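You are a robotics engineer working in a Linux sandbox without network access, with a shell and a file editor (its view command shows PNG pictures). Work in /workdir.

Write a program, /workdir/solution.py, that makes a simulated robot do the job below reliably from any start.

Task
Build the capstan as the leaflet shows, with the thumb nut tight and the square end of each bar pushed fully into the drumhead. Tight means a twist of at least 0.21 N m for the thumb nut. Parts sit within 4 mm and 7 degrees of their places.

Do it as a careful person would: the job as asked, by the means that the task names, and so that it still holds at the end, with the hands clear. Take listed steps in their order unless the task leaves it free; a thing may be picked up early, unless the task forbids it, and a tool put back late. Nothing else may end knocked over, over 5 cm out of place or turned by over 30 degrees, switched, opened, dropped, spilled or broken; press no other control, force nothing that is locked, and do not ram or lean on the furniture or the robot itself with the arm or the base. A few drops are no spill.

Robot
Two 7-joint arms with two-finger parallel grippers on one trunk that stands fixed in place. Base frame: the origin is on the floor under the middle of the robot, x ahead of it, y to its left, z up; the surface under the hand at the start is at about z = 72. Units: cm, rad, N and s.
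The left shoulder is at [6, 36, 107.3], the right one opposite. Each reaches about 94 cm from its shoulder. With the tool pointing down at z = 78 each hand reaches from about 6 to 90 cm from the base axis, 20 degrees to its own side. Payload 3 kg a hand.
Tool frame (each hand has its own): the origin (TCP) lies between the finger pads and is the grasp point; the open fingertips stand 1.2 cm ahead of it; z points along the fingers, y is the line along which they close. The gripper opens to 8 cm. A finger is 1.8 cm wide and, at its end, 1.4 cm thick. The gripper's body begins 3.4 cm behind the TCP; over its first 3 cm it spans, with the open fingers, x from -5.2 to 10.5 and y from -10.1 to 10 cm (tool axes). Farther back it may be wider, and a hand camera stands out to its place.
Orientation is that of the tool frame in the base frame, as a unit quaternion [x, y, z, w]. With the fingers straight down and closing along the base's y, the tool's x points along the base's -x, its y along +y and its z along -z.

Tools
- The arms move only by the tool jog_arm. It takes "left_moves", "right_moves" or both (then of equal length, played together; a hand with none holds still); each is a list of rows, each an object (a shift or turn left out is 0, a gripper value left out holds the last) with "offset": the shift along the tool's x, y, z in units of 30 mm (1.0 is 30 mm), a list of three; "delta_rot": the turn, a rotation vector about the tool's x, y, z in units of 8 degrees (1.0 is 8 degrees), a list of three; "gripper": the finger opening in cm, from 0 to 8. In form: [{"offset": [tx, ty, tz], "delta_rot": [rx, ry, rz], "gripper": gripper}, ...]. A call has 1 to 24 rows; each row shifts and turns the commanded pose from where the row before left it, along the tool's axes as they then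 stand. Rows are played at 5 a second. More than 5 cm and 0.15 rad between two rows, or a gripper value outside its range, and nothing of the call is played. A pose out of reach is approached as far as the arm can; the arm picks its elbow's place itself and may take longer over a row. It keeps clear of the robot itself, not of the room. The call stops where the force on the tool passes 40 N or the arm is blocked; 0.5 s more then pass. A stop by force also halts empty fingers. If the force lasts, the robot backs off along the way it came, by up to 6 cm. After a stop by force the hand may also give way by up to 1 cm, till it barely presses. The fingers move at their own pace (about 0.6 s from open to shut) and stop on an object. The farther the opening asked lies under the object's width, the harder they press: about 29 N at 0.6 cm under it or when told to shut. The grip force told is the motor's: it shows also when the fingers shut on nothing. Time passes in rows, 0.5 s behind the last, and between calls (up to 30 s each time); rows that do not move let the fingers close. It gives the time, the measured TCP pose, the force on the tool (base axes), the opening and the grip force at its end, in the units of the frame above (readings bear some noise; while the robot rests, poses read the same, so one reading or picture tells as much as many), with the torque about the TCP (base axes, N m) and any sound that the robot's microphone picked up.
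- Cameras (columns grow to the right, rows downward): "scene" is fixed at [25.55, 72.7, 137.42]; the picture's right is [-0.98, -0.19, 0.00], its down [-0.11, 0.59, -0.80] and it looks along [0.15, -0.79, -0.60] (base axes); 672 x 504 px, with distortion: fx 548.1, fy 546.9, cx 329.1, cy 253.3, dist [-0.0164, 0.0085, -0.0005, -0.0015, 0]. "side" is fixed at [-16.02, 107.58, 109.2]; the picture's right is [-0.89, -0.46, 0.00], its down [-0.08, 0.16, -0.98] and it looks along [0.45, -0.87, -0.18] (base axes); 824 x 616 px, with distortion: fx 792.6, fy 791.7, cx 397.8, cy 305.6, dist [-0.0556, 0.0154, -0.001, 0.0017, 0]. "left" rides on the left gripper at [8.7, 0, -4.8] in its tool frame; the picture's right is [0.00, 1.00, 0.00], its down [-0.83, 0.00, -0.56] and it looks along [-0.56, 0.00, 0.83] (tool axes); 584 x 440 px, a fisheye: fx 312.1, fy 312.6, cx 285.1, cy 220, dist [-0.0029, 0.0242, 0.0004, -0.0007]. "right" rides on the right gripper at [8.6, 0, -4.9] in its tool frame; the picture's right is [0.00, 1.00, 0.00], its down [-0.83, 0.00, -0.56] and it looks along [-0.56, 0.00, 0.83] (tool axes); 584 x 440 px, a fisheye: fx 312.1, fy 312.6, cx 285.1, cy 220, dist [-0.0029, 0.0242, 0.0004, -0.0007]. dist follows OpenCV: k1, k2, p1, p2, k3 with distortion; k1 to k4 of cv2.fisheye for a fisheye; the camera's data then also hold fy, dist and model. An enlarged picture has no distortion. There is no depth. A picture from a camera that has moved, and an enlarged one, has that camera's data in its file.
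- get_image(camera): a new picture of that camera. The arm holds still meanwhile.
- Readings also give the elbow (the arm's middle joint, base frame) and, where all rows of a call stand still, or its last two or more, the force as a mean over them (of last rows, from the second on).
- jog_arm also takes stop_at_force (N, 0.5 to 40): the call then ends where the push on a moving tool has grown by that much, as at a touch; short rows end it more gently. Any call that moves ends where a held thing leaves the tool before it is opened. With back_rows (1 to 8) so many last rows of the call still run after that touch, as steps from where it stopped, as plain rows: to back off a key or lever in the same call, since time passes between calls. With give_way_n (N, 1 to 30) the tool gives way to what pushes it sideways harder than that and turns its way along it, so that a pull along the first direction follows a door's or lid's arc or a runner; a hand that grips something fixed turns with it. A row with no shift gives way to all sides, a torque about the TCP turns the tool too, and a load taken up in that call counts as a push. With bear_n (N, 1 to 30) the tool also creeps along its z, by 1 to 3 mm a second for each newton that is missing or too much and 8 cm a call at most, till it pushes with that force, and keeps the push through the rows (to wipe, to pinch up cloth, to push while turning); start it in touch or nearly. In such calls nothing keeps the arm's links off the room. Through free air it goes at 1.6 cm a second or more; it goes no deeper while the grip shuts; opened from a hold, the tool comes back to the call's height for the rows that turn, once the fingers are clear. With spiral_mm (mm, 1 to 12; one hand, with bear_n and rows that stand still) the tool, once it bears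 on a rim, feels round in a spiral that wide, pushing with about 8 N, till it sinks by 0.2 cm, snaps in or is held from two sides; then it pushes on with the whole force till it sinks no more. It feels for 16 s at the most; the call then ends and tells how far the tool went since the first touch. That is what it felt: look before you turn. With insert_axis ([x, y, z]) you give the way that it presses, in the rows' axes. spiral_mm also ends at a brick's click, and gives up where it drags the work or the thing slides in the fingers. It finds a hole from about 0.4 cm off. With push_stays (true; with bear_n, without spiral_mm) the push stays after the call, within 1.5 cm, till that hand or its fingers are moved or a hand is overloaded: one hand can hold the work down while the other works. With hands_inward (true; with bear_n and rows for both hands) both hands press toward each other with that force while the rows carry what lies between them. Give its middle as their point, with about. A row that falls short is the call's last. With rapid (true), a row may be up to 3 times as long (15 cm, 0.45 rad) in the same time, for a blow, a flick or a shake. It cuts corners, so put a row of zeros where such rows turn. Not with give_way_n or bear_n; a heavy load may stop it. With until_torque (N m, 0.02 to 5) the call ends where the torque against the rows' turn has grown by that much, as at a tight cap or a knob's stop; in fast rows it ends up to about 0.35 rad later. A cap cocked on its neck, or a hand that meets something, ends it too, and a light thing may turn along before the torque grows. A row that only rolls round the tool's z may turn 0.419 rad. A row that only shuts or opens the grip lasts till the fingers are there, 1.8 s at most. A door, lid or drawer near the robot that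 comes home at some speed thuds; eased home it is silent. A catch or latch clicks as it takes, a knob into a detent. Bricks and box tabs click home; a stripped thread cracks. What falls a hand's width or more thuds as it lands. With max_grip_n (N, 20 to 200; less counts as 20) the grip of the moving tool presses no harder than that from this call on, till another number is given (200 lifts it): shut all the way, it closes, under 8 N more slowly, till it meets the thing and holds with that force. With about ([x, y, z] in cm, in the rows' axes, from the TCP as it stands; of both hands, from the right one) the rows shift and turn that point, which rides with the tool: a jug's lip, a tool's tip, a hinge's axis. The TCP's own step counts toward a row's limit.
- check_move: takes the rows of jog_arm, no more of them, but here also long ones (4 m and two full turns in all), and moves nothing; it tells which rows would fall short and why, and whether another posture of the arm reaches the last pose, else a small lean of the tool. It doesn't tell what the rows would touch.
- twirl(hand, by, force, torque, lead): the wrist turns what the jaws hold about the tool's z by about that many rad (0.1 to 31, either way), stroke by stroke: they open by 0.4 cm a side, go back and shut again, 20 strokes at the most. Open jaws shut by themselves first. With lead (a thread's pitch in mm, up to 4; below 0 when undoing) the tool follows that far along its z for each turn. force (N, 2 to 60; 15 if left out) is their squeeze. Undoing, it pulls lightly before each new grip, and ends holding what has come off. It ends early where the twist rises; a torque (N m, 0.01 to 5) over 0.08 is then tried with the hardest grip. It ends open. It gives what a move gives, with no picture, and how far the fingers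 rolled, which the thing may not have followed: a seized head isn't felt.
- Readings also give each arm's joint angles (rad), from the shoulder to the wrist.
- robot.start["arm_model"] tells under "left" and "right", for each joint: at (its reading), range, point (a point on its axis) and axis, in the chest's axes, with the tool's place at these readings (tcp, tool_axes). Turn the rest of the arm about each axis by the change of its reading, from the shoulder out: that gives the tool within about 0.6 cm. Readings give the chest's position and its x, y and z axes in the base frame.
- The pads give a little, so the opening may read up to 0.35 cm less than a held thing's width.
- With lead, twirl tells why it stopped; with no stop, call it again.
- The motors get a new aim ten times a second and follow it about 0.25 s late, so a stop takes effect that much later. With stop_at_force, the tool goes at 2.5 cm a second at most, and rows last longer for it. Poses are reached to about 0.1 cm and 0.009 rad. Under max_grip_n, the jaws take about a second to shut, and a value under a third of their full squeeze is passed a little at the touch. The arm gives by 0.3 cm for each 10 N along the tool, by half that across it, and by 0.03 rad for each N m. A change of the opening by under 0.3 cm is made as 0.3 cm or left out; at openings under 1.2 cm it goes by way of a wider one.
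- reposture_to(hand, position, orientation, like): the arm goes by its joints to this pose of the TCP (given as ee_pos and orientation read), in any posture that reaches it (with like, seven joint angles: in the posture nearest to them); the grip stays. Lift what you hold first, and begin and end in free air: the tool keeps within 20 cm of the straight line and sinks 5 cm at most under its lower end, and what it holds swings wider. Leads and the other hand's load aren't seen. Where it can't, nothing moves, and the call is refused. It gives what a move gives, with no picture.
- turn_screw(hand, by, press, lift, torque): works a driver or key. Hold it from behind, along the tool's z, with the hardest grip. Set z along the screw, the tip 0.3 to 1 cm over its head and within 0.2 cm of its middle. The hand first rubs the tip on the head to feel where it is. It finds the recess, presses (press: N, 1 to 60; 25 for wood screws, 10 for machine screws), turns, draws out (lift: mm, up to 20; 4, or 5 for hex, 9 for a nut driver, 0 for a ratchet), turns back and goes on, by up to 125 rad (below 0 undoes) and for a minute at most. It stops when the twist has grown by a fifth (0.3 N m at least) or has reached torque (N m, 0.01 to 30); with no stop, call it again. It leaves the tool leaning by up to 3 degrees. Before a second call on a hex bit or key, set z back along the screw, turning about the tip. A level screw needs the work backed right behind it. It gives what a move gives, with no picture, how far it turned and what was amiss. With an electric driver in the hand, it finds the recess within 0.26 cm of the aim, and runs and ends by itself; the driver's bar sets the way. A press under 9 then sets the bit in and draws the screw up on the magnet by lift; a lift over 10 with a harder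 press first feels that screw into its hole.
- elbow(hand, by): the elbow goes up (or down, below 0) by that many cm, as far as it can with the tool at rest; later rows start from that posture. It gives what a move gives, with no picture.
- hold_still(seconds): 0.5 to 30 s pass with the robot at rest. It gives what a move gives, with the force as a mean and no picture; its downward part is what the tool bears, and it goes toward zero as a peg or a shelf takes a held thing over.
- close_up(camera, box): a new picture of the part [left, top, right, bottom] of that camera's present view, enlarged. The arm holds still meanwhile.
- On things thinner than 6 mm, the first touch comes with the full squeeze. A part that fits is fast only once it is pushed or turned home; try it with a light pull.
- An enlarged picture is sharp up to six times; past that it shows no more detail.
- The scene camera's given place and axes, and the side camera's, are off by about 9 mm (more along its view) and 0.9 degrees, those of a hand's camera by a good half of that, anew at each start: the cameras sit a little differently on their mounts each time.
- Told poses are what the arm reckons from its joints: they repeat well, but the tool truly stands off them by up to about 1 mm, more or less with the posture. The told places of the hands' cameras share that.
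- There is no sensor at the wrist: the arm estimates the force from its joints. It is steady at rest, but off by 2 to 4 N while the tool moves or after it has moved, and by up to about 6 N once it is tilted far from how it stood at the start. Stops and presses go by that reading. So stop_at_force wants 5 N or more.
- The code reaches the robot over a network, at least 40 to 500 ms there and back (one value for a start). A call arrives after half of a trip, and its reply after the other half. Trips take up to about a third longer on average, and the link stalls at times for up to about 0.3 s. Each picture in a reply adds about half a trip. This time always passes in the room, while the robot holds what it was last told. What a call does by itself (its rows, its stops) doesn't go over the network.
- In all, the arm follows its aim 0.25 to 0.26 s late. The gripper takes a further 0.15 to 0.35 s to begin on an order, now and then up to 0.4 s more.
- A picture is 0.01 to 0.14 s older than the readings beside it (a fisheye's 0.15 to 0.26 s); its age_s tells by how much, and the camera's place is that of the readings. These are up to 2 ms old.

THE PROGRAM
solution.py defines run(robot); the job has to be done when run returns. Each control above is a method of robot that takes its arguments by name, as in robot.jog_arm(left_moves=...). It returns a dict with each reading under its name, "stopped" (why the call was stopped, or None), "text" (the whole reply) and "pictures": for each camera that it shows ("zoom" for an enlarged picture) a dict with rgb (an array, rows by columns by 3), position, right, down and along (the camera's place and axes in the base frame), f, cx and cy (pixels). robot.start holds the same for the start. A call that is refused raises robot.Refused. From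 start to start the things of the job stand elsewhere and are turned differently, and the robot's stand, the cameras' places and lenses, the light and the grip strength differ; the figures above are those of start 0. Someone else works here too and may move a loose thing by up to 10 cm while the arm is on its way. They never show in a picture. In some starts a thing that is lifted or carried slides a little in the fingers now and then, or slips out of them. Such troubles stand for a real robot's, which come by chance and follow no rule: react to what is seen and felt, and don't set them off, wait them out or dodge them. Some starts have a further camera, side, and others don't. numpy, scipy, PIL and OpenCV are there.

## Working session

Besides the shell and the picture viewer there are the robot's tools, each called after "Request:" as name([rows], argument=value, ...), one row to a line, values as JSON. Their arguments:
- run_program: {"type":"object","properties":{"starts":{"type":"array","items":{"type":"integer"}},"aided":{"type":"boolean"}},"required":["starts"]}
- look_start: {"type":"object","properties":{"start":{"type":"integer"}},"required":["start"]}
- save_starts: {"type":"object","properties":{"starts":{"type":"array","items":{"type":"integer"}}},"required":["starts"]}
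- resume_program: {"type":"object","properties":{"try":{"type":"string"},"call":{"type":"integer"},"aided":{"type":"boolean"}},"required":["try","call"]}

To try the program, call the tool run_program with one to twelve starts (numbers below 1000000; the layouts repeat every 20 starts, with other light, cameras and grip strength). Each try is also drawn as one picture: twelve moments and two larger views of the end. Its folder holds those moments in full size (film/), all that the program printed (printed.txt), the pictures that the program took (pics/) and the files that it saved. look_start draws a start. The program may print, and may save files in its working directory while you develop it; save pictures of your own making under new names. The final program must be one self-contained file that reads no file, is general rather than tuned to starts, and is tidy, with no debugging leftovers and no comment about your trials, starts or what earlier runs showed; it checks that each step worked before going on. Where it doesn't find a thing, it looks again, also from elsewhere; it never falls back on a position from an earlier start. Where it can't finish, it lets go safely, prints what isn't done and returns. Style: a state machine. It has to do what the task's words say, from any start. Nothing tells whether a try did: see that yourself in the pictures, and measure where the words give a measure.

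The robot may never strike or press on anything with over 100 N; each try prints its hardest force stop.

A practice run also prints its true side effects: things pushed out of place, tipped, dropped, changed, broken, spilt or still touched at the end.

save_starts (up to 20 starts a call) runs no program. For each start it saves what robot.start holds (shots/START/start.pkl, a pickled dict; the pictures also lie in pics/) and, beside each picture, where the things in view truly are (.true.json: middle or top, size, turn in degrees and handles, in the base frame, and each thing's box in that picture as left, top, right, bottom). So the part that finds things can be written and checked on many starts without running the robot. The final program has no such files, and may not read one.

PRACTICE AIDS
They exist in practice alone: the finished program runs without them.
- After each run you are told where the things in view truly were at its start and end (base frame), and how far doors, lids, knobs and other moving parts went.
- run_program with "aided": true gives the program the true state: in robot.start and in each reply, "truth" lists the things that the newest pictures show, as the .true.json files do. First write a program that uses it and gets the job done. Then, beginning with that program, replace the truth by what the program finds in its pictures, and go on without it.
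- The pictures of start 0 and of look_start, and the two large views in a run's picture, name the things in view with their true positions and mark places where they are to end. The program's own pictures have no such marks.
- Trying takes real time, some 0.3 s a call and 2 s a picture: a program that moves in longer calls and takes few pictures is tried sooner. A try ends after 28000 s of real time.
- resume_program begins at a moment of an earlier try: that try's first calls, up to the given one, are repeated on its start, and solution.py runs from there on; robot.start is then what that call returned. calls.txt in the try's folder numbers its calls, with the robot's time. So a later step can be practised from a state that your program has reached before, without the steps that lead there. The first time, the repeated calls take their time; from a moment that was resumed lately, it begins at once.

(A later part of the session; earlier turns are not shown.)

Request:
run_program(starts=[20,23,24,25,26,27,28,29,30,31,32,39])

```text
start 20: the program ran to its end; ended at 1028 s after 503 calls; force stops 0; side effects: none; picture: runs/031_start20/film.png
truly, at the start (base frame, cm): capstan whelp middle [55.5, 18.5, 75.8], turned -90.0 degrees; capstan whelp middle [55.5, 24.0, 75.8], turned -90.0 degrees; capstan whelp middle [49.5, 18.5, 75.8], turned -90.0 degrees; capstan whelp middle [49.5, 24.0, 75.8], turned -90.0 degrees; capstan whelp middle [43.5, 18.5, 75.8], turned -90.0 degrees; capstan whelp middle [43.5, 24.0, 75.8], turned -90.0 degrees; drumhead middle [31.8, 3.1, 74.5], turned 87.0 degrees; capstan bar middle [56.5, -24.0, 74.1], turned -90.0 degrees; capstan bar middle [52.3, -24.0, 74.1], turned -90.0 degrees; capstan bar middle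 [48.1, -24.0, 74.1], turned -90.0 degrees; capstan bar middle [43.9, -24.0, 74.1], turned -90.0 degrees; capstan bar middle [39.7, -24.0, 74.1], turned -90.0 degrees; capstan bar middle [35.5, -24.0, 74.1], turned -90.0 degrees; thumb nut middle [39.1, 31.1, 73.8], turned -21.0 degrees; capstan barrel middle [49.0, 0.0, 78.7], turned -90.0 degrees; capstan board middle [46.0, 0.0, 72.9], turned -90.0 degrees
truly, at the end (base frame, cm): capstan whelp middle [48.9, -2.9, 77.4], turned -90.0 degrees; capstan whelp middle [48.9, 2.9, 77.4], turned 90.0 degrees; capstan whelp middle [51.4, -1.4, 77.4], turned -30.0 degrees; capstan whelp middle [46.3, -1.5, 77.4], turned -150.0 degrees; capstan whelp middle [46.4, 1.5, 77.4], turned 150.0 degrees; capstan whelp middle [51.4, 1.5, 77.4], turned 30.0 degrees; drumhead middle [48.9, 0.1, 82.1], turned 90.0 degrees; capstan bar middle [48.9, 7.3, 81.6], turned 90.0 degrees; capstan bar middle [55.2, -3.4, 81.6], turned -29.0 degrees; capstan bar middle [48.9, -7.1, 81.6], turned -89.0 degrees; capstan bar middle [42.7, 3.7, 81.6], turned 150.0 degrees; capstan bar middle [55.2, 3.7, 81.6], turned 30.0 degrees; capstan bar middle [42.6, -3.5, 81.6], turned -150.0 degrees; thumb nut middle [48.9, 0.0, 84.7], turned -71.0 degrees
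t376 GRASP: the part has slipped out of the left hand

start 23: the program ran to its end; ended at 1165 s after 629 calls; force stops 4, the hardest at 130 N; side effects: capstan bar3 is still touched; picture: runs/031_start23/film.png
truly, at the start (base frame, cm): capstan whelp middle [60.5, 23.5, 75.8], turned -90.0 degrees; capstan whelp middle [60.5, 29.0, 75.8], turned -90.0 degrees; capstan whelp middle [54.5, 23.5, 75.8], turned -90.0 degrees; capstan whelp middle [54.5, 29.0, 75.8], turned -90.0 degrees; capstan whelp middle [48.5, 23.5, 75.8], turned -90.0 degrees; capstan whelp middle [48.5, 29.0, 75.8], turned -90.0 degrees; drumhead middle [35.8, 27.2, 74.5], turned 41.0 degrees; capstan bar middle [61.5, -19.0, 74.1], turned -90.0 degrees; capstan bar middle [57.3, -19.0, 74.1], turned -90.0 degrees; capstan bar middle [53.1, -19.0, 74.1], turned -90.0 degrees; capstan bar middle [48.9, -19.0, 74.1], turned -90.0 degrees; capstan bar middle [44.7, -19.0, 74.1], turned -90.0 degrees; capstan bar middle [40.5, -19.0, 74.1], turned -90.0 degrees; thumb nut middle [42.7, 17.5, 73.8], turned 128.0 degrees; capstan barrel middle [54.0, 5.0, 78.7], turned -90.0 degrees; capstan leaflet middle [79.3, 4.8, 85.3], turned -91.0 degrees
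truly, at the end (base frame, cm): capstan whelp middle [54.1, 2.4, 77.4], turned -90.0 degrees; capstan whelp middle [56.7, 6.8, 77.4], turned 30.0 degrees; capstan whelp middle [51.6, 6.8, 77.4], turned 150.0 degrees; capstan whelp middle [56.6, 3.9, 77.4], turned -30.0 degrees; capstan whelp middle [51.6, 3.9, 77.4], turned -150.0 degrees; capstan whelp middle [54.1, 8.3, 77.4], turned 90.0 degrees; drumhead middle [54.1, 5.3, 82.1], turned 31.0 degrees; capstan bar middle [61.5, -18.9, 74.1], turned -90.0 degrees; capstan bar middle [44.6, 0.9, 74.2], turned -136.0 degrees; capstan bar middle [54.4, -1.9, 81.6], turned -87.0 degrees; capstan bar middle [32.7, -36.1, 106.2], turned 180.0 degrees; capstan bar middle [44.7, -18.9, 74.1], turned -90.0 degrees; capstan bar middle [40.5, -18.9, 74.1], turned -90.0 degrees; thumb nut middle [54.1, 5.4, 84.7], turned 108.0 degrees
t752 PUSH_BAR: the bar does not go in
t789 PUSH_BAR: the bar does not go in
t831 PUSH_BAR: the bar does not go in
t844 SET_DOWN: the right hand was stopped: stopped in row 5 (right hand): the force on the tool passed its limit at 40 N (the readings are from after the stop); the commanded 
t886 PUSH_BAR: the bar does not go in
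t920 PUSH_BAR: the bar does not go in
t934 SET_DOWN: the right hand was stopped: stopped in row 4 (right hand): the force on the tool passed its limit at 130 N (the readings are from after the stop); the commanded
t974 PUSH_BAR: the bar does not go in
t1027 PUSH_BAR: the bar does not go in
t1044 SET_DOWN: the right hand was stopped: stopped in row 5 (right hand): the force on the tool passed its limit at 112 N (the readings are from after the stop); the commanded
t1098 PUSH_BAR: the bar does not go in
t1152 PUSH_BAR: the bar does not go in
t1160 GIVE_UP: the right hand was stopped: stopped in row 5 (right hand): the force on the tool passed its limit at 92 N (the readings are from after the stop); the commanded p
t1165 Not done: bar 1, bar 2, bar 3, bar 4, bar 5, bar 6

start 24: the program ran to its end; ended at 1605 s after 852 calls; force stops 1, the hardest at 40 N; side effects: none; picture: runs/031_start24/film.png
truly, at the start (base frame, cm): capstan whelp middle [55.5, 18.5, 75.8], turned -90.0 degrees; capstan whelp middle [55.5, 24.0, 75.8], turned -90.0 degrees; capstan whelp middle [49.5, 18.5, 75.8], turned -90.0 degrees; capstan whelp middle [49.5, 24.0, 75.8], turned -90.0 degrees; capstan whelp middle [43.5, 18.5, 75.8], turned -90.0 degrees; capstan whelp middle [43.5, 24.0, 75.8], turned -90.0 degrees; drumhead middle [28.9, 3.1, 74.5], turned -72.0 degrees; capstan bar middle [56.5, -24.0, 74.1], turned -90.0 degrees; capstan bar middle [52.3, -24.0, 74.1], turned -90.0 degrees; capstan bar middle [48.1, -24.0, 74.1], turned -90.0 degrees; capstan bar middle [43.9, -24.0, 74.1], turned -90.0 degrees; capstan bar middle [39.7, -24.0, 74.1], turned -90.0 degrees; capstan bar middle [35.5, -24.0, 74.1], turned -90.0 degrees; thumb nut middle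 [42.4, 10.5, 73.8], turned 167.0 degrees; capstan leaflet middle [75.6, -8.2, 85.3], turned -90.0 degrees; capstan barrel middle [49.0, 0.0, 78.7], turned -90.0 degrees
truly, at the end (base frame, cm): capstan whelp middle [51.5, 1.5, 77.4], turned 29.0 degrees; capstan whelp middle [46.5, 1.6, 77.4], turned 150.0 degrees; capstan whelp middle [46.4, -1.3, 77.4], turned -151.0 degrees; capstan whelp middle [49.0, 3.0, 77.4], turned 90.0 degrees; capstan whelp middle [49.0, -2.8, 77.4], turned -90.0 degrees; capstan whelp middle [51.5, -1.4, 77.4], turned -30.0 degrees; drumhead middle [49.0, 0.1, 82.1], turned -31.0 degrees; capstan bar middle [42.8, 3.8, 81.6], turned 149.0 degrees; capstan bar middle [42.7, -3.4, 81.6], turned -151.0 degrees; capstan bar middle [55.2, -3.5, 81.6], turned -30.0 degrees; capstan bar middle [36.8, -13.0, 73.3], turned -180.0 degrees; capstan bar middle [48.9, -7.1, 81.6], turned -91.0 degrees; capstan bar middle [55.3, 3.6, 81.6], turned 29.0 degrees; thumb nut middle [49.0, 0.1, 84.7], turned 170.0 degrees
t90 SEAT_WHELP: the part has slipped out of the right hand
t841 CARRY: the barrel is no longer where it was
t854 PUSH_BAR: the right hand was stopped: stopped in row 7 (right hand): the force on the tool passed its limit at 40 N (the readings are from after the stop); the commanded 
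t885 PUSH_BAR: the bar does not go in
t891 RECOVER: the left hand was stopped: stopped in row 5 (right hand): the held thing left the tool; the commanded pose is now the measured one
t892 RECOVER: the part has slipped out of the right hand
t929 GRASP: the bar cannot be taken as it lies
t1090 GRASP: the bar cannot be taken as it lies
t1129 GRASP: the bar cannot be taken as it lies
t1189 GRASP: the bar cannot be taken as it lies
t1229 GRASP: the bar cannot be taken as it lies
t1262 GRASP: the bar cannot be taken as it lies
t1303 GRASP: the bar cannot be taken as it lies
t1335 GRASP: the bar cannot be taken as it lies
t1373 MEASURE: the right hand falls short of its goal
t1414 GRASP: the bar cannot be taken as it lies
t1450 GRASP: the bar cannot be taken as it lies
t1484 GRASP: the bar cannot be taken as it lies
t1524 GRASP: the bar cannot be taken as it lies
t1560 MEASURE: the right hand falls short of its goal
t1599 GRASP: the bar cannot be taken as it lies
t1605 Not done: bar 1

start 25: the program ran to its end; ended at 1813 s after 1079 calls; force stops 5, the hardest at 133 N; side effects: none; picture: runs/031_start25/film.png
truly, at the start (base frame, cm): capstan whelp middle [65.5, 28.5, 75.8], turned -90.0 degrees; capstan whelp middle [65.5, 34.0, 75.8], turned -90.0 degrees; capstan whelp middle [59.5, 28.5, 75.8], turned -90.0 degrees; capstan whelp middle [59.5, 34.0, 75.8], turned -90.0 degrees; capstan whelp middle [53.5, 28.5, 75.8], turned -90.0 degrees; capstan whelp middle [53.5, 34.0, 75.8], turned -90.0 degrees; drumhead middle [46.4, 11.0, 74.5], turned -86.0 degrees; capstan bar middle [66.5, -14.0, 74.1], turned -90.0 degrees; capstan bar middle [62.3, -14.0, 74.1], turned -90.0 degrees; capstan bar middle [58.1, -14.0, 74.1], turned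 -90.0 degrees; capstan bar middle [53.9, -14.0, 74.1], turned -90.0 degrees; capstan bar middle [49.7, -14.0, 74.1], turned -90.0 degrees; capstan bar middle [45.5, -14.0, 74.1], turned -90.0 degrees; thumb nut middle [38.3, 21.8, 73.2], turned -85.0 degrees; capstan barrel middle [59.0, 10.0, 78.7], turned -90.0 degrees; capstan board middle [56.0, 10.0, 72.9], turned -90.0 degrees
truly, at the end (base frame, cm): capstan whelp middle [58.9, 13.2, 77.4], turned 90.0 degrees; capstan whelp middle [61.4, 11.7, 77.4], turned 30.0 degrees; capstan whelp middle [56.4, 8.8, 77.4], turned -150.0 degrees; capstan whelp middle [61.4, 8.8, 77.4], turned -30.0 degrees; capstan whelp middle [58.9, 7.3, 77.4], turned -90.0 degrees; capstan whelp middle [56.4, 11.6, 77.4], turned 150.0 degrees; drumhead middle [58.9, 10.2, 82.1], turned -91.0 degrees; capstan bar middle [65.1, 6.3, 81.6], turned -32.0 degrees; capstan bar middle [59.0, 0.7, 74.7], turned -92.0 degrees; capstan bar middle [50.8, 5.7, 74.7], turned -151.0 degrees; capstan bar middle [52.6, 13.9, 81.6], turned 149.0 degrees; capstan bar middle [58.7, 3.0, 81.6], turned -92.0 degrees; capstan bar middle [51.0, 0.9, 73.3], turned -169.0 degrees; thumb nut middle [58.9, 10.2, 84.7], turned 112.0 degrees
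t413 SET_DOWN: the right hand was stopped: stopped in row 21 (right hand): the arm was blocked; the commanded pose is now the measured one
t957 PUSH_BAR: the bar does not go in
t993 PUSH_BAR: the bar does not go in
t1026 PUSH_BAR: the bar does not go in
t1041 SET_DOWN: the right hand was stopped: stopped in row 4 (right hand): the force on the tool passed its limit at 78 N (the readings are from after the stop); the commanded 
t1074 PUSH_BAR: the bar does not go in
t1108 PUSH_BAR: the bar does not go in
t1123 SET_DOWN: the right hand was stopped: stopped in row 4 (right hand): the force on the tool passed its limit at 133 N (the readings are from after the stop); the commanded
t1157 PUSH_BAR: the bar does not go in
t1190 PUSH_BAR: the bar does not go in
t1308 PUSH_BAR: the bar does not go in
t1343 PUSH_BAR: the bar does not go in
t1377 PUSH_BAR: the bar does not go in
t1392 SET_DOWN: the right hand was stopped: stopped in row 4 (right hand): the force on the tool passed its limit at 85 N (the readings are from after the stop); the commanded 
t1438 PUSH_BAR: the bar does not go in
t1535 GRASP: the bar cannot be taken as it lies
t1580 MEASURE: the left hand was stopped: stopped in row 2 (left hand): the force on the tool passed its limit at 40 N (the readings are from after the stop); the commanded pos
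t1619 MEASURE: the left hand was stopped: stopped in row 2 (left hand): the force on the tool passed its limit at 59 N (the readings are from after the stop); the commanded pos
t1655 GRASP: the bar cannot be taken as it lies
t1695 GRASP: the bar cannot be taken as it lies
t1748 GRASP: the bar cannot be taken as it lies
t1807 GRASP: the bar cannot be taken as it lies
t1813 Not done: bar 1, bar 3, bar 6

start 26: the program ran to its end; ended at 762 s after 465 calls; force stops 1, the hardest at 40 N; side effects: none; picture: runs/031_start26/film.png
truly, at the start (base frame, cm): capstan whelp middle [70.5, 23.5, 75.8], turned -90.0 degrees; capstan whelp middle [70.5, 29.0, 75.8], turned -90.0 degrees; capstan whelp middle [64.5, 23.5, 75.8], turned -90.0 degrees; capstan whelp middle [64.5, 29.0, 75.8], turned -90.0 degrees; capstan whelp middle [58.5, 23.5, 75.8], turned -90.0 degrees; capstan whelp middle [58.5, 29.0, 75.8], turned -90.0 degrees; drumhead middle [49.7, 18.2, 74.5], turned 158.0 degrees; capstan bar middle [71.5, -19.0, 74.1], turned -90.0 degrees; capstan bar middle [67.3, -19.0, 74.1], turned -90.0 degrees; capstan bar middle [63.1, -19.0, 74.1], turned -90.0 degrees; capstan bar middle [58.9, -19.0, 74.1], turned -90.0 degrees; capstan bar middle [54.7, -19.0, 74.1], turned -90.0 degrees; capstan bar middle [50.5, -19.0, 74.1], turned -90.0 degrees; thumb nut middle [43.0, 33.5, 72.9], turned 50.0 degrees; capstan barrel middle [64.0, 5.0, 78.7], turned -90.0 degrees; capstan board middle [61.0, 5.0, 72.9], turned -90.0 degrees
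truly, at the end (base frame, cm): capstan whelp middle [66.6, 6.3, 77.4], turned 30.0 degrees; capstan whelp middle [49.0, 0.4, 75.8], turned 150.0 degrees; capstan whelp middle [68.0, 10.4, 74.9], turned 62.0 degrees; capstan whelp middle [61.5, 3.4, 77.4], turned -150.0 degrees; capstan whelp middle [66.6, 3.4, 77.4], turned -30.0 degrees; capstan whelp middle [61.2, 7.4, 76.1], turned 116.0 degrees; drumhead middle [49.7, 18.2, 74.5], turned 158.0 degrees; capstan bar middle [71.5, -19.0, 74.1], turned -90.0 degrees; capstan bar middle [67.3, -19.0, 74.1], turned -90.0 degrees; capstan bar middle [63.1, -19.0, 74.1], turned -90.0 degrees; capstan bar middle [58.9, -19.0, 74.1], turned -90.0 degrees; capstan bar middle [54.7, -19.0, 74.1], turned -90.0 degrees; capstan bar middle [50.5, -19.0, 74.1], turned -90.0 degrees; thumb nut middle [43.0, 33.5, 72.9], turned 50.0 degrees
t82 CARRY: the part has slipped out of the left hand
t214 CARRY: the part has slipped out of the left hand
t304 SEAT_WHELP: the left hand was stopped: stopped in row 4 (left hand): the force on the tool passed its limit at 40 N (the readings are from after the stop); the commanded 
t390 SEAT_WHELP: the whelp does not go in
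t468 SEAT_WHELP: the whelp does not go in
t534 SEAT_WHELP: the whelp does not go in
t575 SEAT_WHELP: the whelp does not go in
t614 SEAT_WHELP: the whelp does not go in
t660 CARRY: the barrel is no longer where it was
t670 CARRY: the barrel is no longer where it was
t680 CARRY: the barrel is no longer where it was
t727 CARRY: the barrel is no longer where it was
t738 CARRY: the barrel is no longer where it was
t748 CARRY: the barrel is no longer where it was
t762 Not done: whelp 1, whelp 2, whelp 4, drumhead, thumb nut, bar 1, bar 2, bar 3, bar 4, bar 5, bar 6

start 27: the program ran to its end; ended at 1209 s after 686 calls; force stops 0; side effects: none; picture: runs/031_start27/film.png
truly, at the start (base frame, cm): capstan whelp middle [65.5, 23.5, 75.8], turned -90.0 degrees; capstan whelp middle [65.5, 29.0, 75.8], turned -90.0 degrees; capstan whelp middle [59.5, 23.5, 75.8], turned -90.0 degrees; capstan whelp middle [59.5, 29.0, 75.8], turned -90.0 degrees; capstan whelp middle [53.5, 23.5, 75.8], turned -90.0 degrees; capstan whelp middle [53.5, 29.0, 75.8], turned -90.0 degrees; drumhead middle [42.5, 29.4, 74.5], turned 58.0 degrees; capstan bar middle [66.5, -19.0, 74.1], turned -90.0 degrees; capstan bar middle [62.3, -19.0, 74.1], turned -90.0 degrees; capstan bar middle [58.1, -19.0, 74.1], turned -90.0 degrees; capstan bar middle [53.9, -19.0, 74.1], turned -90.0 degrees; capstan bar middle [49.7, -19.0, 74.1], turned -90.0 degrees; capstan bar middle [45.5, -19.0, 74.1], turned -90.0 degrees; thumb nut middle [37.8, 13.7, 72.9], turned -90.0 degrees; capstan barrel middle [59.0, 5.0, 78.7], turned -90.0 degrees; capstan board middle [56.0, 5.0, 72.9], turned -90.0 degrees
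truly, at the end (base frame, cm): capstan whelp middle [61.2, 3.4, 77.4], turned -31.0 degrees; capstan whelp middle [58.6, 2.0, 77.4], turned -91.0 degrees; capstan whelp middle [56.2, 6.5, 77.4], turned 149.0 degrees; capstan whelp middle [56.2, 3.6, 77.4], turned -151.0 degrees; capstan whelp middle [61.2, 6.3, 77.4], turned 29.0 degrees; capstan whelp middle [58.8, 7.9, 77.4], turned 89.0 degrees; drumhead middle [58.7, 4.9, 82.1], turned 29.0 degrees; capstan bar middle [65.0, 8.4, 81.6], turned 29.0 degrees; capstan bar middle [69.5, 7.4, 73.3], turned -65.0 degrees; capstan bar middle [58.9, 12.1, 81.6], turned 88.0 degrees; capstan bar middle [52.5, 8.7, 81.6], turned 148.0 degrees; capstan bar middle [58.6, -2.3, 81.6], turned -91.0 degrees; capstan bar middle [64.8, 1.1, 81.6], turned -31.0 degrees; thumb nut middle [58.7, 4.9, 84.7], turned -129.0 degrees
t641 PUSH_BAR: the bar does not go in
t690 SURVEY: the barrel is not in view
t697 RECOVER: the barrel is not in view
t879 PUSH_BAR: the bar does not go in
t987 GRASP: the bar cannot be taken as it lies
t1024 GRASP: the bar cannot be taken as it lies
t1066 GRASP: the bar is no longer where it was
t1121 GRASP: the bar cannot be taken as it lies
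t1177 GRASP: the bar cannot be taken as it lies
t1209 Not done: bar 3

start 28: the program ran to its end; ended at 915 s after 462 calls; force stops 0; side effects: none; picture: runs/031_start28/film.png
truly, at the start (base frame, cm): capstan whelp middle [55.5, 23.5, 75.8], turned -90.0 degrees; capstan whelp middle [55.5, 29.0, 75.8], turned -90.0 degrees; capstan whelp middle [49.5, 23.5, 75.8], turned -90.0 degrees; capstan whelp middle [49.5, 29.0, 75.8], turned -90.0 degrees; capstan whelp middle [43.5, 23.5, 75.8], turned -90.0 degrees; capstan whelp middle [43.5, 29.0, 75.8], turned -90.0 degrees; drumhead middle [32.6, 33.3, 74.5], turned -6.0 degrees; capstan bar middle [56.5, -19.0, 74.1], turned -90.0 degrees; capstan bar middle [52.3, -19.0, 74.1], turned -90.0 degrees; capstan bar middle [48.1, -19.0, 74.1], turned -90.0 degrees; capstan bar middle [43.9, -19.0, 74.1], turned -90.0 degrees; capstan bar middle [39.7, -19.0, 74.1], turned -90.0 degrees; capstan bar middle [35.5, -19.0, 74.1], turned -90.0 degrees; thumb nut middle [43.0, 34.0, 73.8], turned -90.0 degrees; capstan leaflet middle [77.1, 1.0, 85.3], turned -96.0 degrees; capstan barrel middle [49.0, 5.0, 78.7], turned -90.0 degrees
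truly, at the end (base frame, cm): capstan whelp middle [46.4, 6.5, 77.4], turned 150.0 degrees; capstan whelp middle [51.5, 6.5, 77.4], turned 30.0 degrees; capstan whelp middle [48.9, 2.1, 77.4], turned -90.0 degrees; capstan whelp middle [48.9, 7.9, 77.4], turned 90.0 degrees; capstan whelp middle [51.5, 3.5, 77.4], turned -30.0 degrees; capstan whelp middle [46.4, 3.6, 77.4], turned -150.0 degrees; drumhead middle [48.9, 5.0, 82.1], turned -30.0 degrees; capstan bar middle [55.2, 1.4, 81.6], turned -29.0 degrees; capstan bar middle [42.7, 8.7, 81.6], turned 150.0 degrees; capstan bar middle [48.9, -2.2, 81.6], turned -90.0 degrees; capstan bar middle [42.6, 1.5, 81.6], turned -150.0 degrees; capstan bar middle [55.1, 8.7, 81.6], turned 30.0 degrees; capstan bar middle [49.0, 12.2, 81.6], turned 89.0 degrees; thumb nut middle [48.9, 5.0, 84.7], turned -70.0 degrees
t659 SURVEY: the barrel is not in view
t667 RECOVER: the barrel is not in view

start 29: the program ran to its end; ended at 849 s after 529 calls; force stops 0; side effects: none; picture: runs/031_start29/film.png
truly, at the start (base frame, cm): capstan whelp middle [65.5, 8.5, 75.8], turned -90.0 degrees; capstan whelp middle [65.5, 14.0, 75.8], turned -90.0 degrees; capstan whelp middle [59.5, 8.5, 75.8], turned -90.0 degrees; capstan whelp middle [59.5, 14.0, 75.8], turned -90.0 degrees; capstan whelp middle [53.5, 8.5, 75.8], turned -90.0 degrees; capstan whelp middle [53.5, 14.0, 75.8], turned -90.0 degrees; drumhead middle [44.1, -18.8, 74.5], turned 97.0 degrees; capstan bar middle [66.5, -34.0, 74.1], turned -90.0 degrees; capstan bar middle [62.3, -34.0, 74.1], turned -90.0 degrees; capstan bar middle [58.1, -34.0, 74.1], turned -90.0 degrees; capstan bar middle [53.9, -34.0, 74.1], turned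 -90.0 degrees; capstan bar middle [49.7, -34.0, 74.1], turned -90.0 degrees; capstan bar middle [45.5, -34.0, 74.1], turned -90.0 degrees; thumb nut middle [38.3, -1.6, 73.2], turned 122.0 degrees; capstan barrel middle [59.0, -10.0, 78.7], turned -90.0 degrees; capstan board middle [56.0, -10.0, 72.9], turned -90.0 degrees
truly, at the end (base frame, cm): capstan whelp middle [61.5, -8.5, 77.4], turned 30.0 degrees; capstan whelp middle [56.4, -8.6, 77.4], turned 150.0 degrees; capstan whelp middle [54.3, 5.5, 73.3], turned -84.0 degrees; capstan whelp middle [59.0, -7.1, 77.4], turned 90.0 degrees; capstan whelp middle [56.5, -11.5, 77.4], turned -150.0 degrees; capstan whelp middle [61.5, -11.4, 77.4], turned -30.0 degrees; drumhead middle [44.1, -18.8, 74.5], turned 97.0 degrees; capstan bar middle [66.5, -34.0, 74.1], turned -90.0 degrees; capstan bar middle [62.3, -34.0, 74.1], turned -90.0 degrees; capstan bar middle [58.1, -34.0, 74.1], turned -90.0 degrees; capstan bar middle [53.9, -34.0, 74.1], turned -90.0 degrees; capstan bar middle [49.7, -34.0, 74.1], turned -90.0 degrees; capstan bar middle [45.5, -34.0, 74.1], turned -90.0 degrees; thumb nut middle [38.3, -1.6, 73.2], turned 122.0 degrees
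t84 CARRY: the part has slipped out of the right hand
t122 GRASP: the whelp cannot be taken as it lies
t320 GRASP: the whelp cannot be taken as it lies
t406 GRASP: the whelp cannot be taken as it lies
t449 GRASP: the whelp cannot be taken as it lies
t486 GRASP: the whelp cannot be taken as it lies
t530 GRASP: the whelp cannot be taken as it lies
t567 GRASP: the whelp cannot be taken as it lies
t609 GRASP: the whelp cannot be taken as it lies
t647 GRASP: the whelp cannot be taken as it lies
t687 GRASP: the whelp cannot be taken as it lies
t727 GRASP: the whelp cannot be taken as it lies
t767 GRASP: the whelp cannot be taken as it lies
t803 GRASP: the whelp cannot be taken as it lies
t844 GRASP: the whelp cannot be taken as it lies
t849 Not done: whelp 1, whelp 2, whelp 3, whelp 4, whelp 5, whelp 6, drumhead, thumb nut, bar 1, bar 2, bar 3, bar 4, bar 5, bar 6

start 30: the program ran to its end; ended at 1083 s after 502 calls; force stops 0; side effects: none; picture: runs/031_start30/film.png
truly, at the start (base frame, cm): capstan whelp middle [60.5, 18.5, 75.8], turned -90.0 degrees; capstan whelp middle [60.5, 24.0, 75.8], turned -90.0 degrees; capstan whelp middle [54.5, 18.5, 75.8], turned -90.0 degrees; capstan whelp middle [54.5, 24.0, 75.8], turned -90.0 degrees; capstan whelp middle [48.5, 18.5, 75.8], turned -90.0 degrees; capstan whelp middle [48.5, 24.0, 75.8], turned -90.0 degrees; drumhead middle [36.9, 15.7, 74.5], turned 151.0 degrees; capstan bar middle [61.5, -24.0, 74.1], turned -90.0 degrees; capstan bar middle [57.3, -24.0, 74.1], turned -90.0 degrees; capstan bar middle [53.1, -24.0, 74.1], turned -90.0 degrees; capstan bar middle [48.9, -24.0, 74.1], turned -90.0 degrees; capstan bar middle [44.7, -24.0, 74.1], turned -90.0 degrees; capstan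 bar middle [40.5, -24.0, 74.1], turned -90.0 degrees; thumb nut middle [46.2, 9.5, 73.8], turned 166.0 degrees; capstan barrel middle [54.0, 0.0, 78.7], turned -90.0 degrees; capstan board middle [51.0, 0.0, 72.9], turned -90.0 degrees
truly, at the end (base frame, cm): capstan whelp middle [56.6, 1.4, 77.4], turned 30.0 degrees; capstan whelp middle [54.1, -2.9, 77.4], turned -90.0 degrees; capstan whelp middle [56.6, -1.4, 77.4], turned -30.0 degrees; capstan whelp middle [54.1, 2.9, 77.4], turned 90.0 degrees; capstan whelp middle [51.6, 1.4, 77.4], turned 150.0 degrees; capstan whelp middle [51.5, -1.4, 77.4], turned -150.0 degrees; drumhead middle [54.1, 0.0, 82.1], turned 150.0 degrees; capstan bar middle [61.5, -24.0, 74.1], turned -90.0 degrees; capstan bar middle [57.3, -24.0, 74.1], turned -90.0 degrees; capstan bar middle [47.9, 3.6, 81.6], turned 150.0 degrees; capstan bar middle [48.9, -24.0, 74.1], turned -90.0 degrees; capstan bar middle [44.7, -24.0, 74.1], turned -90.0 degrees; capstan bar middle [40.5, -24.0, 74.1], turned -90.0 degrees; thumb nut middle [54.1, 0.0, 84.7], turned 140.0 degrees
t708 PUSH_BAR: the bar does not go in
t768 PUSH_BAR: the bar does not go in
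t824 PUSH_BAR: the bar does not go in
t914 INSPECT: the barrel is no longer where it was
t936 INSPECT: the barrel is no longer where it was
t957 INSPECT: the barrel is no longer where it was
t977 INSPECT: the barrel is no longer where it was
t997 INSPECT: the barrel is no longer where it was
t1019 INSPECT: the barrel is no longer where it was
t1038 INSPECT: the barrel is no longer where it was
t1059 INSPECT: the barrel is no longer where it was
t1079 INSPECT: the barrel is no longer where it was
t1082 Not done: bar 1, bar 3, bar 4, bar 5, bar 6

start 31: the program ran to its end; ended at 1216 s after 655 calls; force stops 5, the hardest at 43 N; side effects: none; picture: runs/031_start31/film.png
truly, at the start (base frame, cm): capstan whelp middle [55.5, 13.5, 75.8], turned -90.0 degrees; capstan whelp middle [55.5, 19.0, 75.8], turned -90.0 degrees; capstan whelp middle [49.5, 13.5, 75.8], turned -90.0 degrees; capstan whelp middle [49.5, 19.0, 75.8], turned -90.0 degrees; capstan whelp middle [43.5, 13.5, 75.8], turned -90.0 degrees; capstan whelp middle [43.5, 19.0, 75.8], turned -90.0 degrees; drumhead middle [32.3, 17.6, 74.5], turned -107.0 degrees; capstan bar middle [56.5, -29.0, 74.1], turned -90.0 degrees; capstan bar middle [52.3, -29.0, 74.1], turned -90.0 degrees; capstan bar middle [48.1, -29.0, 74.1], turned -90.0 degrees; capstan bar middle [43.9, -29.0, 74.1], turned -90.0 degrees; capstan bar middle [39.7, -29.0, 74.1], turned -90.0 degrees; capstan bar middle [35.5, -29.0, 74.1], turned -90.0 degrees; thumb nut middle [38.4, 1.8, 73.8], turned 137.0 degrees; capstan barrel middle [49.0, -5.0, 78.7], turned -90.0 degrees; capstan leaflet middle [78.1, -12.4, 85.3], turned -101.0 degrees
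truly, at the end (base frame, cm): capstan whelp middle [46.5, -3.4, 77.4], turned 151.0 degrees; capstan whelp middle [46.6, -6.3, 77.4], turned -150.0 degrees; capstan whelp middle [51.6, -6.2, 77.4], turned -30.0 degrees; capstan whelp middle [51.6, -3.3, 77.4], turned 31.0 degrees; capstan whelp middle [49.1, -7.7, 77.4], turned -90.0 degrees; capstan whelp middle [49.1, -1.9, 77.4], turned 90.0 degrees; drumhead middle [49.1, -4.8, 82.1], turned -150.0 degrees; capstan bar middle [49.2, -12.0, 81.6], turned -90.0 degrees; capstan bar middle [42.9, -8.5, 81.6], turned -149.0 degrees; capstan bar middle [55.9, -8.7, 81.6], turned -30.0 degrees; capstan bar middle [42.9, -1.2, 81.6], turned 150.0 degrees; capstan bar middle [46.6, -27.2, 73.9], turned -151.0 degrees; capstan bar middle [35.5, -28.9, 74.1], turned -90.0 degrees; thumb nut middle [49.1, -4.8, 84.7], turned 142.0 degrees
t871 PUSH_BAR: the bar does not go in
t914 PUSH_BAR: the bar does not go in
t957 PUSH_BAR: the bar does not go in
t975 SET_DOWN: the right hand was stopped: stopped in row 3 (right hand): the force on the tool passed its limit at 40 N (the readings are from after the stop); the commanded 
t1002 PUSH_BAR: the right hand falls short of its goal
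t1003 RECOVER: the right hand was stopped: stopped in row 4 (right hand): the force on the tool passed its limit at 43 N (the readings are from after the stop); the commanded p
t1021 SET_DOWN: the right hand was stopped: stopped in row 3 (right hand): the force on the tool passed its limit at 40 N (the readings are from after the stop); the commanded 
t1060 PUSH_BAR: the bar does not go in
t1100 PUSH_BAR: the bar does not go in
t1119 SET_DOWN: the right hand was stopped: stopped in row 3 (right hand): the force on the tool passed its limit at 40 N (the readings are from after the stop); the commanded 
t1156 PUSH_BAR: the bar does not go in
t1198 PUSH_BAR: the bar does not go in
t1216 Not done: bar 1, bar 3, bar 5, bar 6

start 32: the program ran to its end; ended at 495 s after 269 calls; force stops 0; side effects: none; picture: runs/031_start32/film.png
truly, at the start (base frame, cm): capstan whelp middle [65.5, 18.5, 75.8], turned -90.0 degrees; capstan whelp middle [65.5, 24.0, 75.8], turned -90.0 degrees; capstan whelp middle [59.5, 18.5, 75.8], turned -90.0 degrees; capstan whelp middle [59.5, 24.0, 75.8], turned -90.0 degrees; capstan whelp middle [53.5, 18.5, 75.8], turned -90.0 degrees; capstan whelp middle [53.5, 24.0, 75.8], turned -90.0 degrees; drumhead middle [45.4, 17.0, 74.5], turned 31.0 degrees; capstan bar middle [66.5, -24.0, 74.1], turned -90.0 degrees; capstan bar middle [62.3, -24.0, 74.1], turned -90.0 degrees; capstan bar middle [58.1, -24.0, 74.1], turned -90.0 degrees; capstan bar middle [53.9, -24.0, 74.1], turned -90.0 degrees; capstan bar middle [49.7, -24.0, 74.1], turned -90.0 degrees; capstan bar middle [45.5, -24.0, 74.1], turned -90.0 degrees; thumb nut middle [44.1, -0.9, 73.8], turned -33.0 degrees; capstan barrel middle [59.0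, 0.0, 78.7], turned -90.0 degrees; capstan board middle [56.0, 0.0, 72.9], turned -90.0 degrees
truly, at the end (base frame, cm): capstan whelp middle [56.5, 1.5, 77.4], turned 150.0 degrees; capstan whelp middle [61.5, -1.5, 77.4], turned -30.0 degrees; capstan whelp middle [59.0, 3.0, 77.4], turned 90.0 degrees; capstan whelp middle [61.6, 1.5, 77.4], turned 30.0 degrees; capstan whelp middle [59.0, -2.9, 77.4], turned -90.0 degrees; capstan whelp middle [56.5, -1.5, 77.4], turned -150.0 degrees; drumhead middle [59.0, 0.0, 82.1], turned 30.0 degrees; capstan bar middle [66.5, -24.0, 74.1], turned -90.0 degrees; capstan bar middle [62.3, -24.0, 74.1], turned -90.0 degrees; capstan bar middle [58.1, -24.0, 74.1], turned -90.0 degrees; capstan bar middle [53.9, -24.0, 74.1], turned -90.0 degrees; capstan bar middle [49.7, -24.0, 74.1], turned -90.0 degrees; capstan bar middle [45.5, -24.0, 74.1], turned -90.0 degrees; thumb nut middle [44.1, -0.9, 73.8], turned -33.0 degrees
t495 Not done: thumb nut, bar 1, bar 2, bar 3, bar 4, bar 5, bar 6

start 39: the program ran to its end; ended at 1330 s after 647 calls; force stops 7, the hardest at 213 N; side effects: capstan bar4 is still touched; picture: runs/031_start39/film.png
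truly, at the start (base frame, cm): capstan whelp middle [75.5, 18.5, 75.8], turned -90.0 degrees; capstan whelp middle [75.5, 24.0, 75.8], turned -90.0 degrees; capstan whelp middle [69.5, 18.5, 75.8], turned -90.0 degrees; capstan whelp middle [69.5, 24.0, 75.8], turned -90.0 degrees; capstan whelp middle [63.5, 18.5, 75.8], turned -90.0 degrees; capstan whelp middle [63.5, 24.0, 75.8], turned -90.0 degrees; drumhead middle [48.5, -0.6, 74.4], turned -150.0 degrees; capstan bar middle [76.5, -24.0, 74.1], turned -90.0 degrees; capstan bar middle [72.3, -24.0, 74.1], turned -90.0 degrees; capstan bar middle [68.1, -24.0, 74.1], turned -90.0 degrees; capstan bar middle [63.9, -24.0, 74.1], turned -90.0 degrees; capstan bar middle [59.7, -24.0, 74.1], turned -90.0 degrees; capstan bar middle [55.5, -24.0, 74.1], turned -90.0 degrees; thumb nut middle [47.9, 21.9, 72.9], turned 153.0 degrees; capstan barrel middle [69.0, 0.0, 78.7], turned -90.0 degrees; capstan board middle [66.0, 0.0, 72.9], turned -90.0 degrees
truly, at the end (base frame, cm): capstan whelp middle [69.1, 3.1, 77.4], turned 89.0 degrees; capstan whelp middle [69.0, -2.6, 77.4], turned -91.0 degrees; capstan whelp middle [71.6, 1.7, 77.4], turned 29.0 degrees; capstan whelp middle [66.6, 1.7, 77.4], turned 149.0 degrees; capstan whelp middle [71.6, -1.3, 77.4], turned -30.0 degrees; capstan whelp middle [66.5, -1.2, 77.4], turned -151.0 degrees; drumhead middle [69.0, 0.3, 82.1], turned -150.0 degrees; capstan bar middle [62.8, 3.8, 81.6], turned 151.0 degrees; capstan bar middle [75.4, -3.3, 81.6], turned -29.0 degrees; capstan bar middle [69.1, 7.5, 81.6], turned 90.0 degrees; capstan bar middle [69.0, -7.7, 81.5], turned -91.0 degrees; capstan bar middle [66.1, -15.6, 87.3], turned -30.0 degrees;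 capstan bar middle [55.6, -23.9, 74.1], turned -90.0 degrees; thumb nut middle [69.1, 0.2, 84.7], turned 58.0 degrees; capstan barrel middle [69.1, 0.2, 78.7], turned -91.0 degrees; capstan board middle [66.1, 0.2, 72.9], turned -90.0 degrees
t876 SURVEY: the barrel is not in view
t883 RECOVER: the barrel is not in view
t1028 PUSH_BAR: the bar does not go in
t1049 SET_DOWN: the right hand was stopped: stopped in row 5 (right hand): the force on the tool passed its limit at 78 N (the readings are from after the stop); the commanded 
t1068 SET_DOWN: the right hand was stopped: stopped in row 5 (right hand): the force on the tool passed its limit at 82 N (the readings are from after the stop); the commanded 
t1083 SET_DOWN: the right hand was stopped: stopped in row 5 (right hand): the force on the tool passed its limit at 67 N (the readings are from after the stop); the commanded 
t1119 PUSH_BAR: the bar does not go in
t1158 PUSH_BAR: the bar does not go in
t1178 SET_DOWN: the right hand was stopped: stopped in row 5 (right hand): the force on the tool passed its limit at 89 N (the readings are from after the stop); the commanded 
t1198 SET_DOWN: the right hand was stopped: stopped in row 4 (right hand): the force on the tool passed its limit at 213 N (the readings are from after the stop); the commanded
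t1239 PUSH_BAR: the bar does not go in
t1256 SET_DOWN: the right hand was stopped: stopped in row 4 (right hand): the force on the tool passed its limit at 142 N (the readings are from after the stop); the commanded
t1279 SET_DOWN: the right hand was stopped: stopped in row 5 (right hand): the force on the tool passed its limit at 67 N (the readings are from after the stop); the commanded 
t1321 PUSH_BAR: the bar does not go in
t1329 GIVE_UP: the right hand falls short of its goal
t1330 GIVE_UP: the right hand falls short of its goal
t1330 Not done: bar 1, bar 3, bar 4, bar 5, bar 6
```

```bash
cd /workdir/runs/; n=$(grep -n "does not go in" 031_start23/log.txt | head -1 | cut -d: -f1); m=$(head -$n 031_start23/log.txt | grep -n "STATE measure" | tail -1 | cut -d: -f1); sed -n "$m,$((n+3))p" 031_start23/log.txt | cut -c1-215
```

```text
STATE measure t 698.7 call 326 real 799 cpu 60 bar 3 right [ 49.06 -18.85  73.3 ]
    t700.9 #327 r repos 0  p[ 42.85 -21.19  89.2 ] a[21.9  0.1 -8. ] F[1. 1. 1.] M[0.19 0.02 0.15] w8.02 j[20 -7 2 162 1 17 -1] 
    t702.0 #328 r jog_a 2  p[ 42.83 -21.2   88.17] a[21.8  0.1 -8.1] F[ 1. -0. -1.] M[0.31 0.06 0.52] w8.02 j[20 -5 2 162 1 15 -1] 
  look v098 right zoom
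    t703.7 #330 r jog_a 2  p[ 42.82 -21.2   89.2 ] a[21.8  0.1 -8.1] F[0. 1. 0.] M[ 0.12 -0.03  0.17] w8.02 j[20 -7 2 162 1 17 -1] 
    t706.8 #331 r repos 0  p[ 45.21 -13.44  89.18] a[-53.1  -0.3  -8.2] F[-0.  1. -0.] M[ 0.07 -0.32  0.06] w8.02 j[18 3 13 147 -17 32 98] 
    t707.9 #332 r jog_a 2  p[ 45.13 -13.5   88.21] a[-53.6   0.1  -7.9] F[-1.  1.  0.] M[ 0.13 -0.34  0.07] w8.02 j[18 4 13 147 -18 30 100] 
  look v099 right zoom
  locate fit#109 BAR [98, 99] share 0.92 at [ 48.91 -13.81  74.11] d [0. 0. 0.] [0. 0. 0.]
   located BAR [ 48.91 -19.01  74.08] yaw -90 up [-0.01 -0.    1.  ]
STATE grasp t 707.9 call 333 real 806 cpu 60 bar 3 right 
   way 0.36 ('right', array([3.9 , 0.  , 0.37]), array([180.,   0.,   0.]))
    t710.6 #334 r jog_a 2  p[ 45.09 -13.52  89.2 ] a[-53.6   0.1  -7.9] F[ 0.  2. -0.] M[ 0.17 -0.14  0.1 ] w4.29 j[18 2 13 147 -16 31 98] 
    t715.4 #335 r repos 0  p[ 48.95 -17.72  89.11] a[90.2  0.1 -0.4] F[-0.  3. -1.] M[ 0.01 -0.06  0.15] w4.29 j[17 4 6 144 0 32 -67] 
    t716.9 #336 r jog_a 4  p[ 48.87 -17.77  77.95] a[90.2  0.1 -0.4] F[-0.  1.  0.] M[ 0.23 -0.13  0.2 ] w4.29 j[23 22 0 142 1 16 -68] 
  look v100 right zoom
  fit#110 BAR [100, 98, 99] share 0.92 at [ 48.89 -13.83  74.12] d [ 0.02 -0.02  0.  ] [ 0.1 -0.1 -0. ]
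  fit#111 BAR [100] share 0.98 at [ 48.87 -13.86  74.11] d [ 0.03 -0.02 -0.  ] [ 0. -0.  0.]
    t718.9 #338 r jog_a 2  p[ 48.89 -17.8   76.69] a[90.2  0.1 -0.4] F[-1.  1.  1.] M[-0.01  0.06  0.28] w2.2 j[23 24 0 142 1 14 -68] 
    t720.6 #339 r jog_a 5 {'stop_at_force': 10} p[ 48.83 -17.79  74.51] a[90.2 -0.3 -0.2] F[ 0. -0.  0.] M[ 0.13 -0.22  0.08] w2.2 j[23 28 0 141 0 11 -67] 
    t722.1 #340 r jog_a 2  p[ 48.84 -17.79  74.52] a[90.2 -0.3 -0.2] F[-0.  0.  0.] M[ 0.13 -0.29  0.07] w0.72 j[23 28 0 141 0 11 -67] 
    t723.6 #341 r jog_a 4  p[ 48.81 -17.82  76.45] a[90.2 -0.2 -0.1] F[-1.  1.  0.] M[0.   0.02 0.01] w0.72 j[23 25 0 142 0 13 -67] 
STATE carry t 723.6 call 341 real 816 cpu 61 bar 3 right 
    t725.1 #342 r jog_a 4  p[ 48.85 -17.83  89.15] a[90.2 -0.3 -0.2] F[ 0.  2. -1.] M[-0.16  0.11 -0.01] w0.72 j[22 4 1 144 0 31 -67] 
    t727.8 #343 r repos 0  p[47.19 -1.67 89.13] a[32.  -0.4  0.1] F[0. 1. 0.] M[ 0.01 -0.09 -0.03] w0.72 j[37 14 3 130 -2 36 9] 
  look v101 right zoom
  refit#112 BAR [101] share 0.54 at [50.52  0.38 88.71] d [ 0.02 -0.03 -0.  ] [-0.  -0.1 -0.1]
   hold [-0.01  0.03 -0.04] [-0.3 -0.  -0.2]
  look v102 right zoom
  fit#113 BARREL [102] share 0.71 at [53.91  5.01 72.94] d [-0.    0.09  0.04] [0.  0.  0.4]
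STATE push_bar t 727.8 call 345 real 823 cpu 61 bar 3 right 
  fit#114 DRUMHEAD [102] share 0.00 at [53.91  5.02 80.48] d [0. 0. 0.] [-0. -0. -0.]
   holes (np.float64(14.25), np.float64(0.13035666503701726))
    t731.2 #346 r jog_a 8  p[46.37  0.4  82.77] a[31.8 -0.2 -0.6] F[-7. -6. 17.] M[ 0.02 -0.06  0.13] w0.72 j[39 23 3 129 -3 28 12] 
    t732.5 #347 r jog_a 3  p[46.69  0.67 82.23] a[31.9 -0.3 -0.2] F[-5. -3. 16.] M[ 0.2  -0.02  0.12] w0.72 j[39 24 3 127 -3 28 12] 
    t733.8 #348 r jog_a 23 {'stop_at_force': 6} p[46.73  0.65 82.28] a[31.7 -0.3 -0. ] F[0. 0. 1.] M[0.1  0.17 0.14] w0.72 j[39 24 3 127 -3 28 13] stopped in row 3 (right hand): TOUCH
   gap [ 2.49 -0.05  0.2 ]
    t734.9 #349 r jog_a 2  p[46.72  0.62 82.31] a[32.  -0.3 -0.2] F[3. 1. 0.] M[0.15 0.09 0.15] w0.72 j[39 24 3 127 -3 28 12] 
    t736.5 #350 r jog_a 23 {'stop_at_force': 6} p[46.76  0.62 82.3 ] a[32.2 -0.3  0.1] F[ 1.  1. -1.] M[0.06 0.15 0.13] w0.72 j[39 24 3 127 -3 29 12] stopped in row 4 (right hand): TOUCH
   gap [ 2.48 -0.04  0.21]
    t737.7 #351 r jog_a 2  p[46.73  0.62 82.26] a[32.  -0.3 -0.4] F[6. 3. 4.] M[0.17 0.08 0.06] w0.72 j[39 24 3 128 -3 28 12] 
    t739.0 #352 r jog_a 23 {'stop_at_force': 6} p[46.73  0.61 82.29] a[32.2 -0.3 -0.2] F[0. 1. 0.] M[0.18 0.12 0.16] w0.72 j[39 24 3 128 -3 28 12] stopped in row 3 (right hand): TOUCH
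   gap [ 2.51 -0.05  0.22]
    t740.1 #353 r jog_a 2  p[46.6   0.5  82.38] a[32.  -0.3 -0.3] F[ 1.  0. -3.] M[0.1  0.1  0.13] w0.72 j[39 24 3 128 -3 28 12] 
    t741.6 #354 r jog_a 23 {'stop_at_force': 6} p[46.79  0.61 82.41] a[32.2 -0.2 -0.4] F[ 1. -1. -1.] M[0.34 0.11 0.12] w0.72 j[39 24 3 128 -3 28 12] stopped in row 4 (right hand): TOUCH
   gap [ 2.45 -0.01  0.35]
    t743.0 #355 r jog_a 21 {'stop_at_force': 6} p[46.83  0.63 82.37] a[32.2 -0.2 -0.4] F[ 0. -1. -1.] M[ 0.32 -0.02  0.18] w0.72 j[39 24 3 127 -3 28 12] stopped in row 4 (right hand): TOUCH
   gap [ 2.41 -0.01  0.32]
    t744.1 #356 r jog_a 2  p[46.71  0.47 82.33] a[32.3 -0.6  0. ] F[-0.  2.  1.] M[ 0.3  -0.06  0.13] w0.72 j[39 24 3 128 -3 29 12] 
    t745.8 #357 r jog_a 23 {'stop_at_force': 6} p[46.88  0.57 82.32] a[32.2 -0.6  0. ] F[-1.  0. -0.] M[ 0.11 -0.17 -0.02] w0.72 j[39 24 3 127 -3 29 12] stopped in row 5 (right hand): TOUCH
   gap [2.4  0.07 0.24]
    t747.2 #358 r jog_a 20 {'stop_at_force': 6} p[46.96  0.62 82.33] a[32.2 -0.6  0. ] F[-0.  1. -1.] M[ 0.16 -0.22  0.15] w0.72 j[39 24 3 127 -4 29 12] stopped in row 4 (right hand): TOUCH
   gap [2.31 0.07 0.25]
    t748.6 #359 r jog_a 3  p[46.71  0.68 82.33] a[32.  -0.2 -0.2] F[5. 0. 2.] M[ 0.17 -0.34  0.06] w0.72 j[39 24 3 127 -3 28 12] 
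    t750.0 #360 r jog_a 22 {'stop_at_force': 6} p[46.72  0.72 82.33] a[31.8 -0.3 -0. ] F[ 2. -1.  1.] M[ 0.03 -0.25  0.09] w0.72 j[39 24 3 127 -3 29 13] stopped in row 4 (right hand): TOUCH
   gap [ 2.46 -0.12  0.25]
    t751.3 #361 r jog_a 3  p[46.71  0.71 82.32] a[32.2 -0.5 -0.3] F[ 3. -0.  9.] M[ 0.1  -0.33  0.02] w0.72 j[39 24 3 127 -3 28 13] 
    t752.4 #362 r jog_a 22 {'stop_at_force': 6} p[46.72  0.68 82.32] a[32.  -0.5 -0.2] F[ 0. -1.  0.] M[ 0.07 -0.14  0.05] w0.72 j[39 24 3 127 -3 28 13] stopped in row 2 (right hand): TOUCH
   gap [ 2.48 -0.1   0.25]
!! PUSH_BAR: the bar does not go in
STATE recover t 752.4 call 362 real 870 cpu 61 bar 3 right 
    t753.5 #363 r jog_a 2  p[46.64  0.58 82.29] a[32.  -0.3 -0.4] F[5. 1. 2.] M[ 0.05 -0.1   0.05] w0.72 j[39 24 3 128 -4 28 13] 
    t754.8 #364 r jog_a 3  p[46.48  0.45 89.08] a[32.  -0.5 -0.2] F[-0.  1.  1.] M[ 0.2  -0.14  0.1 ] w0.72 j[38 15 4 129 -3 36 12] 
```

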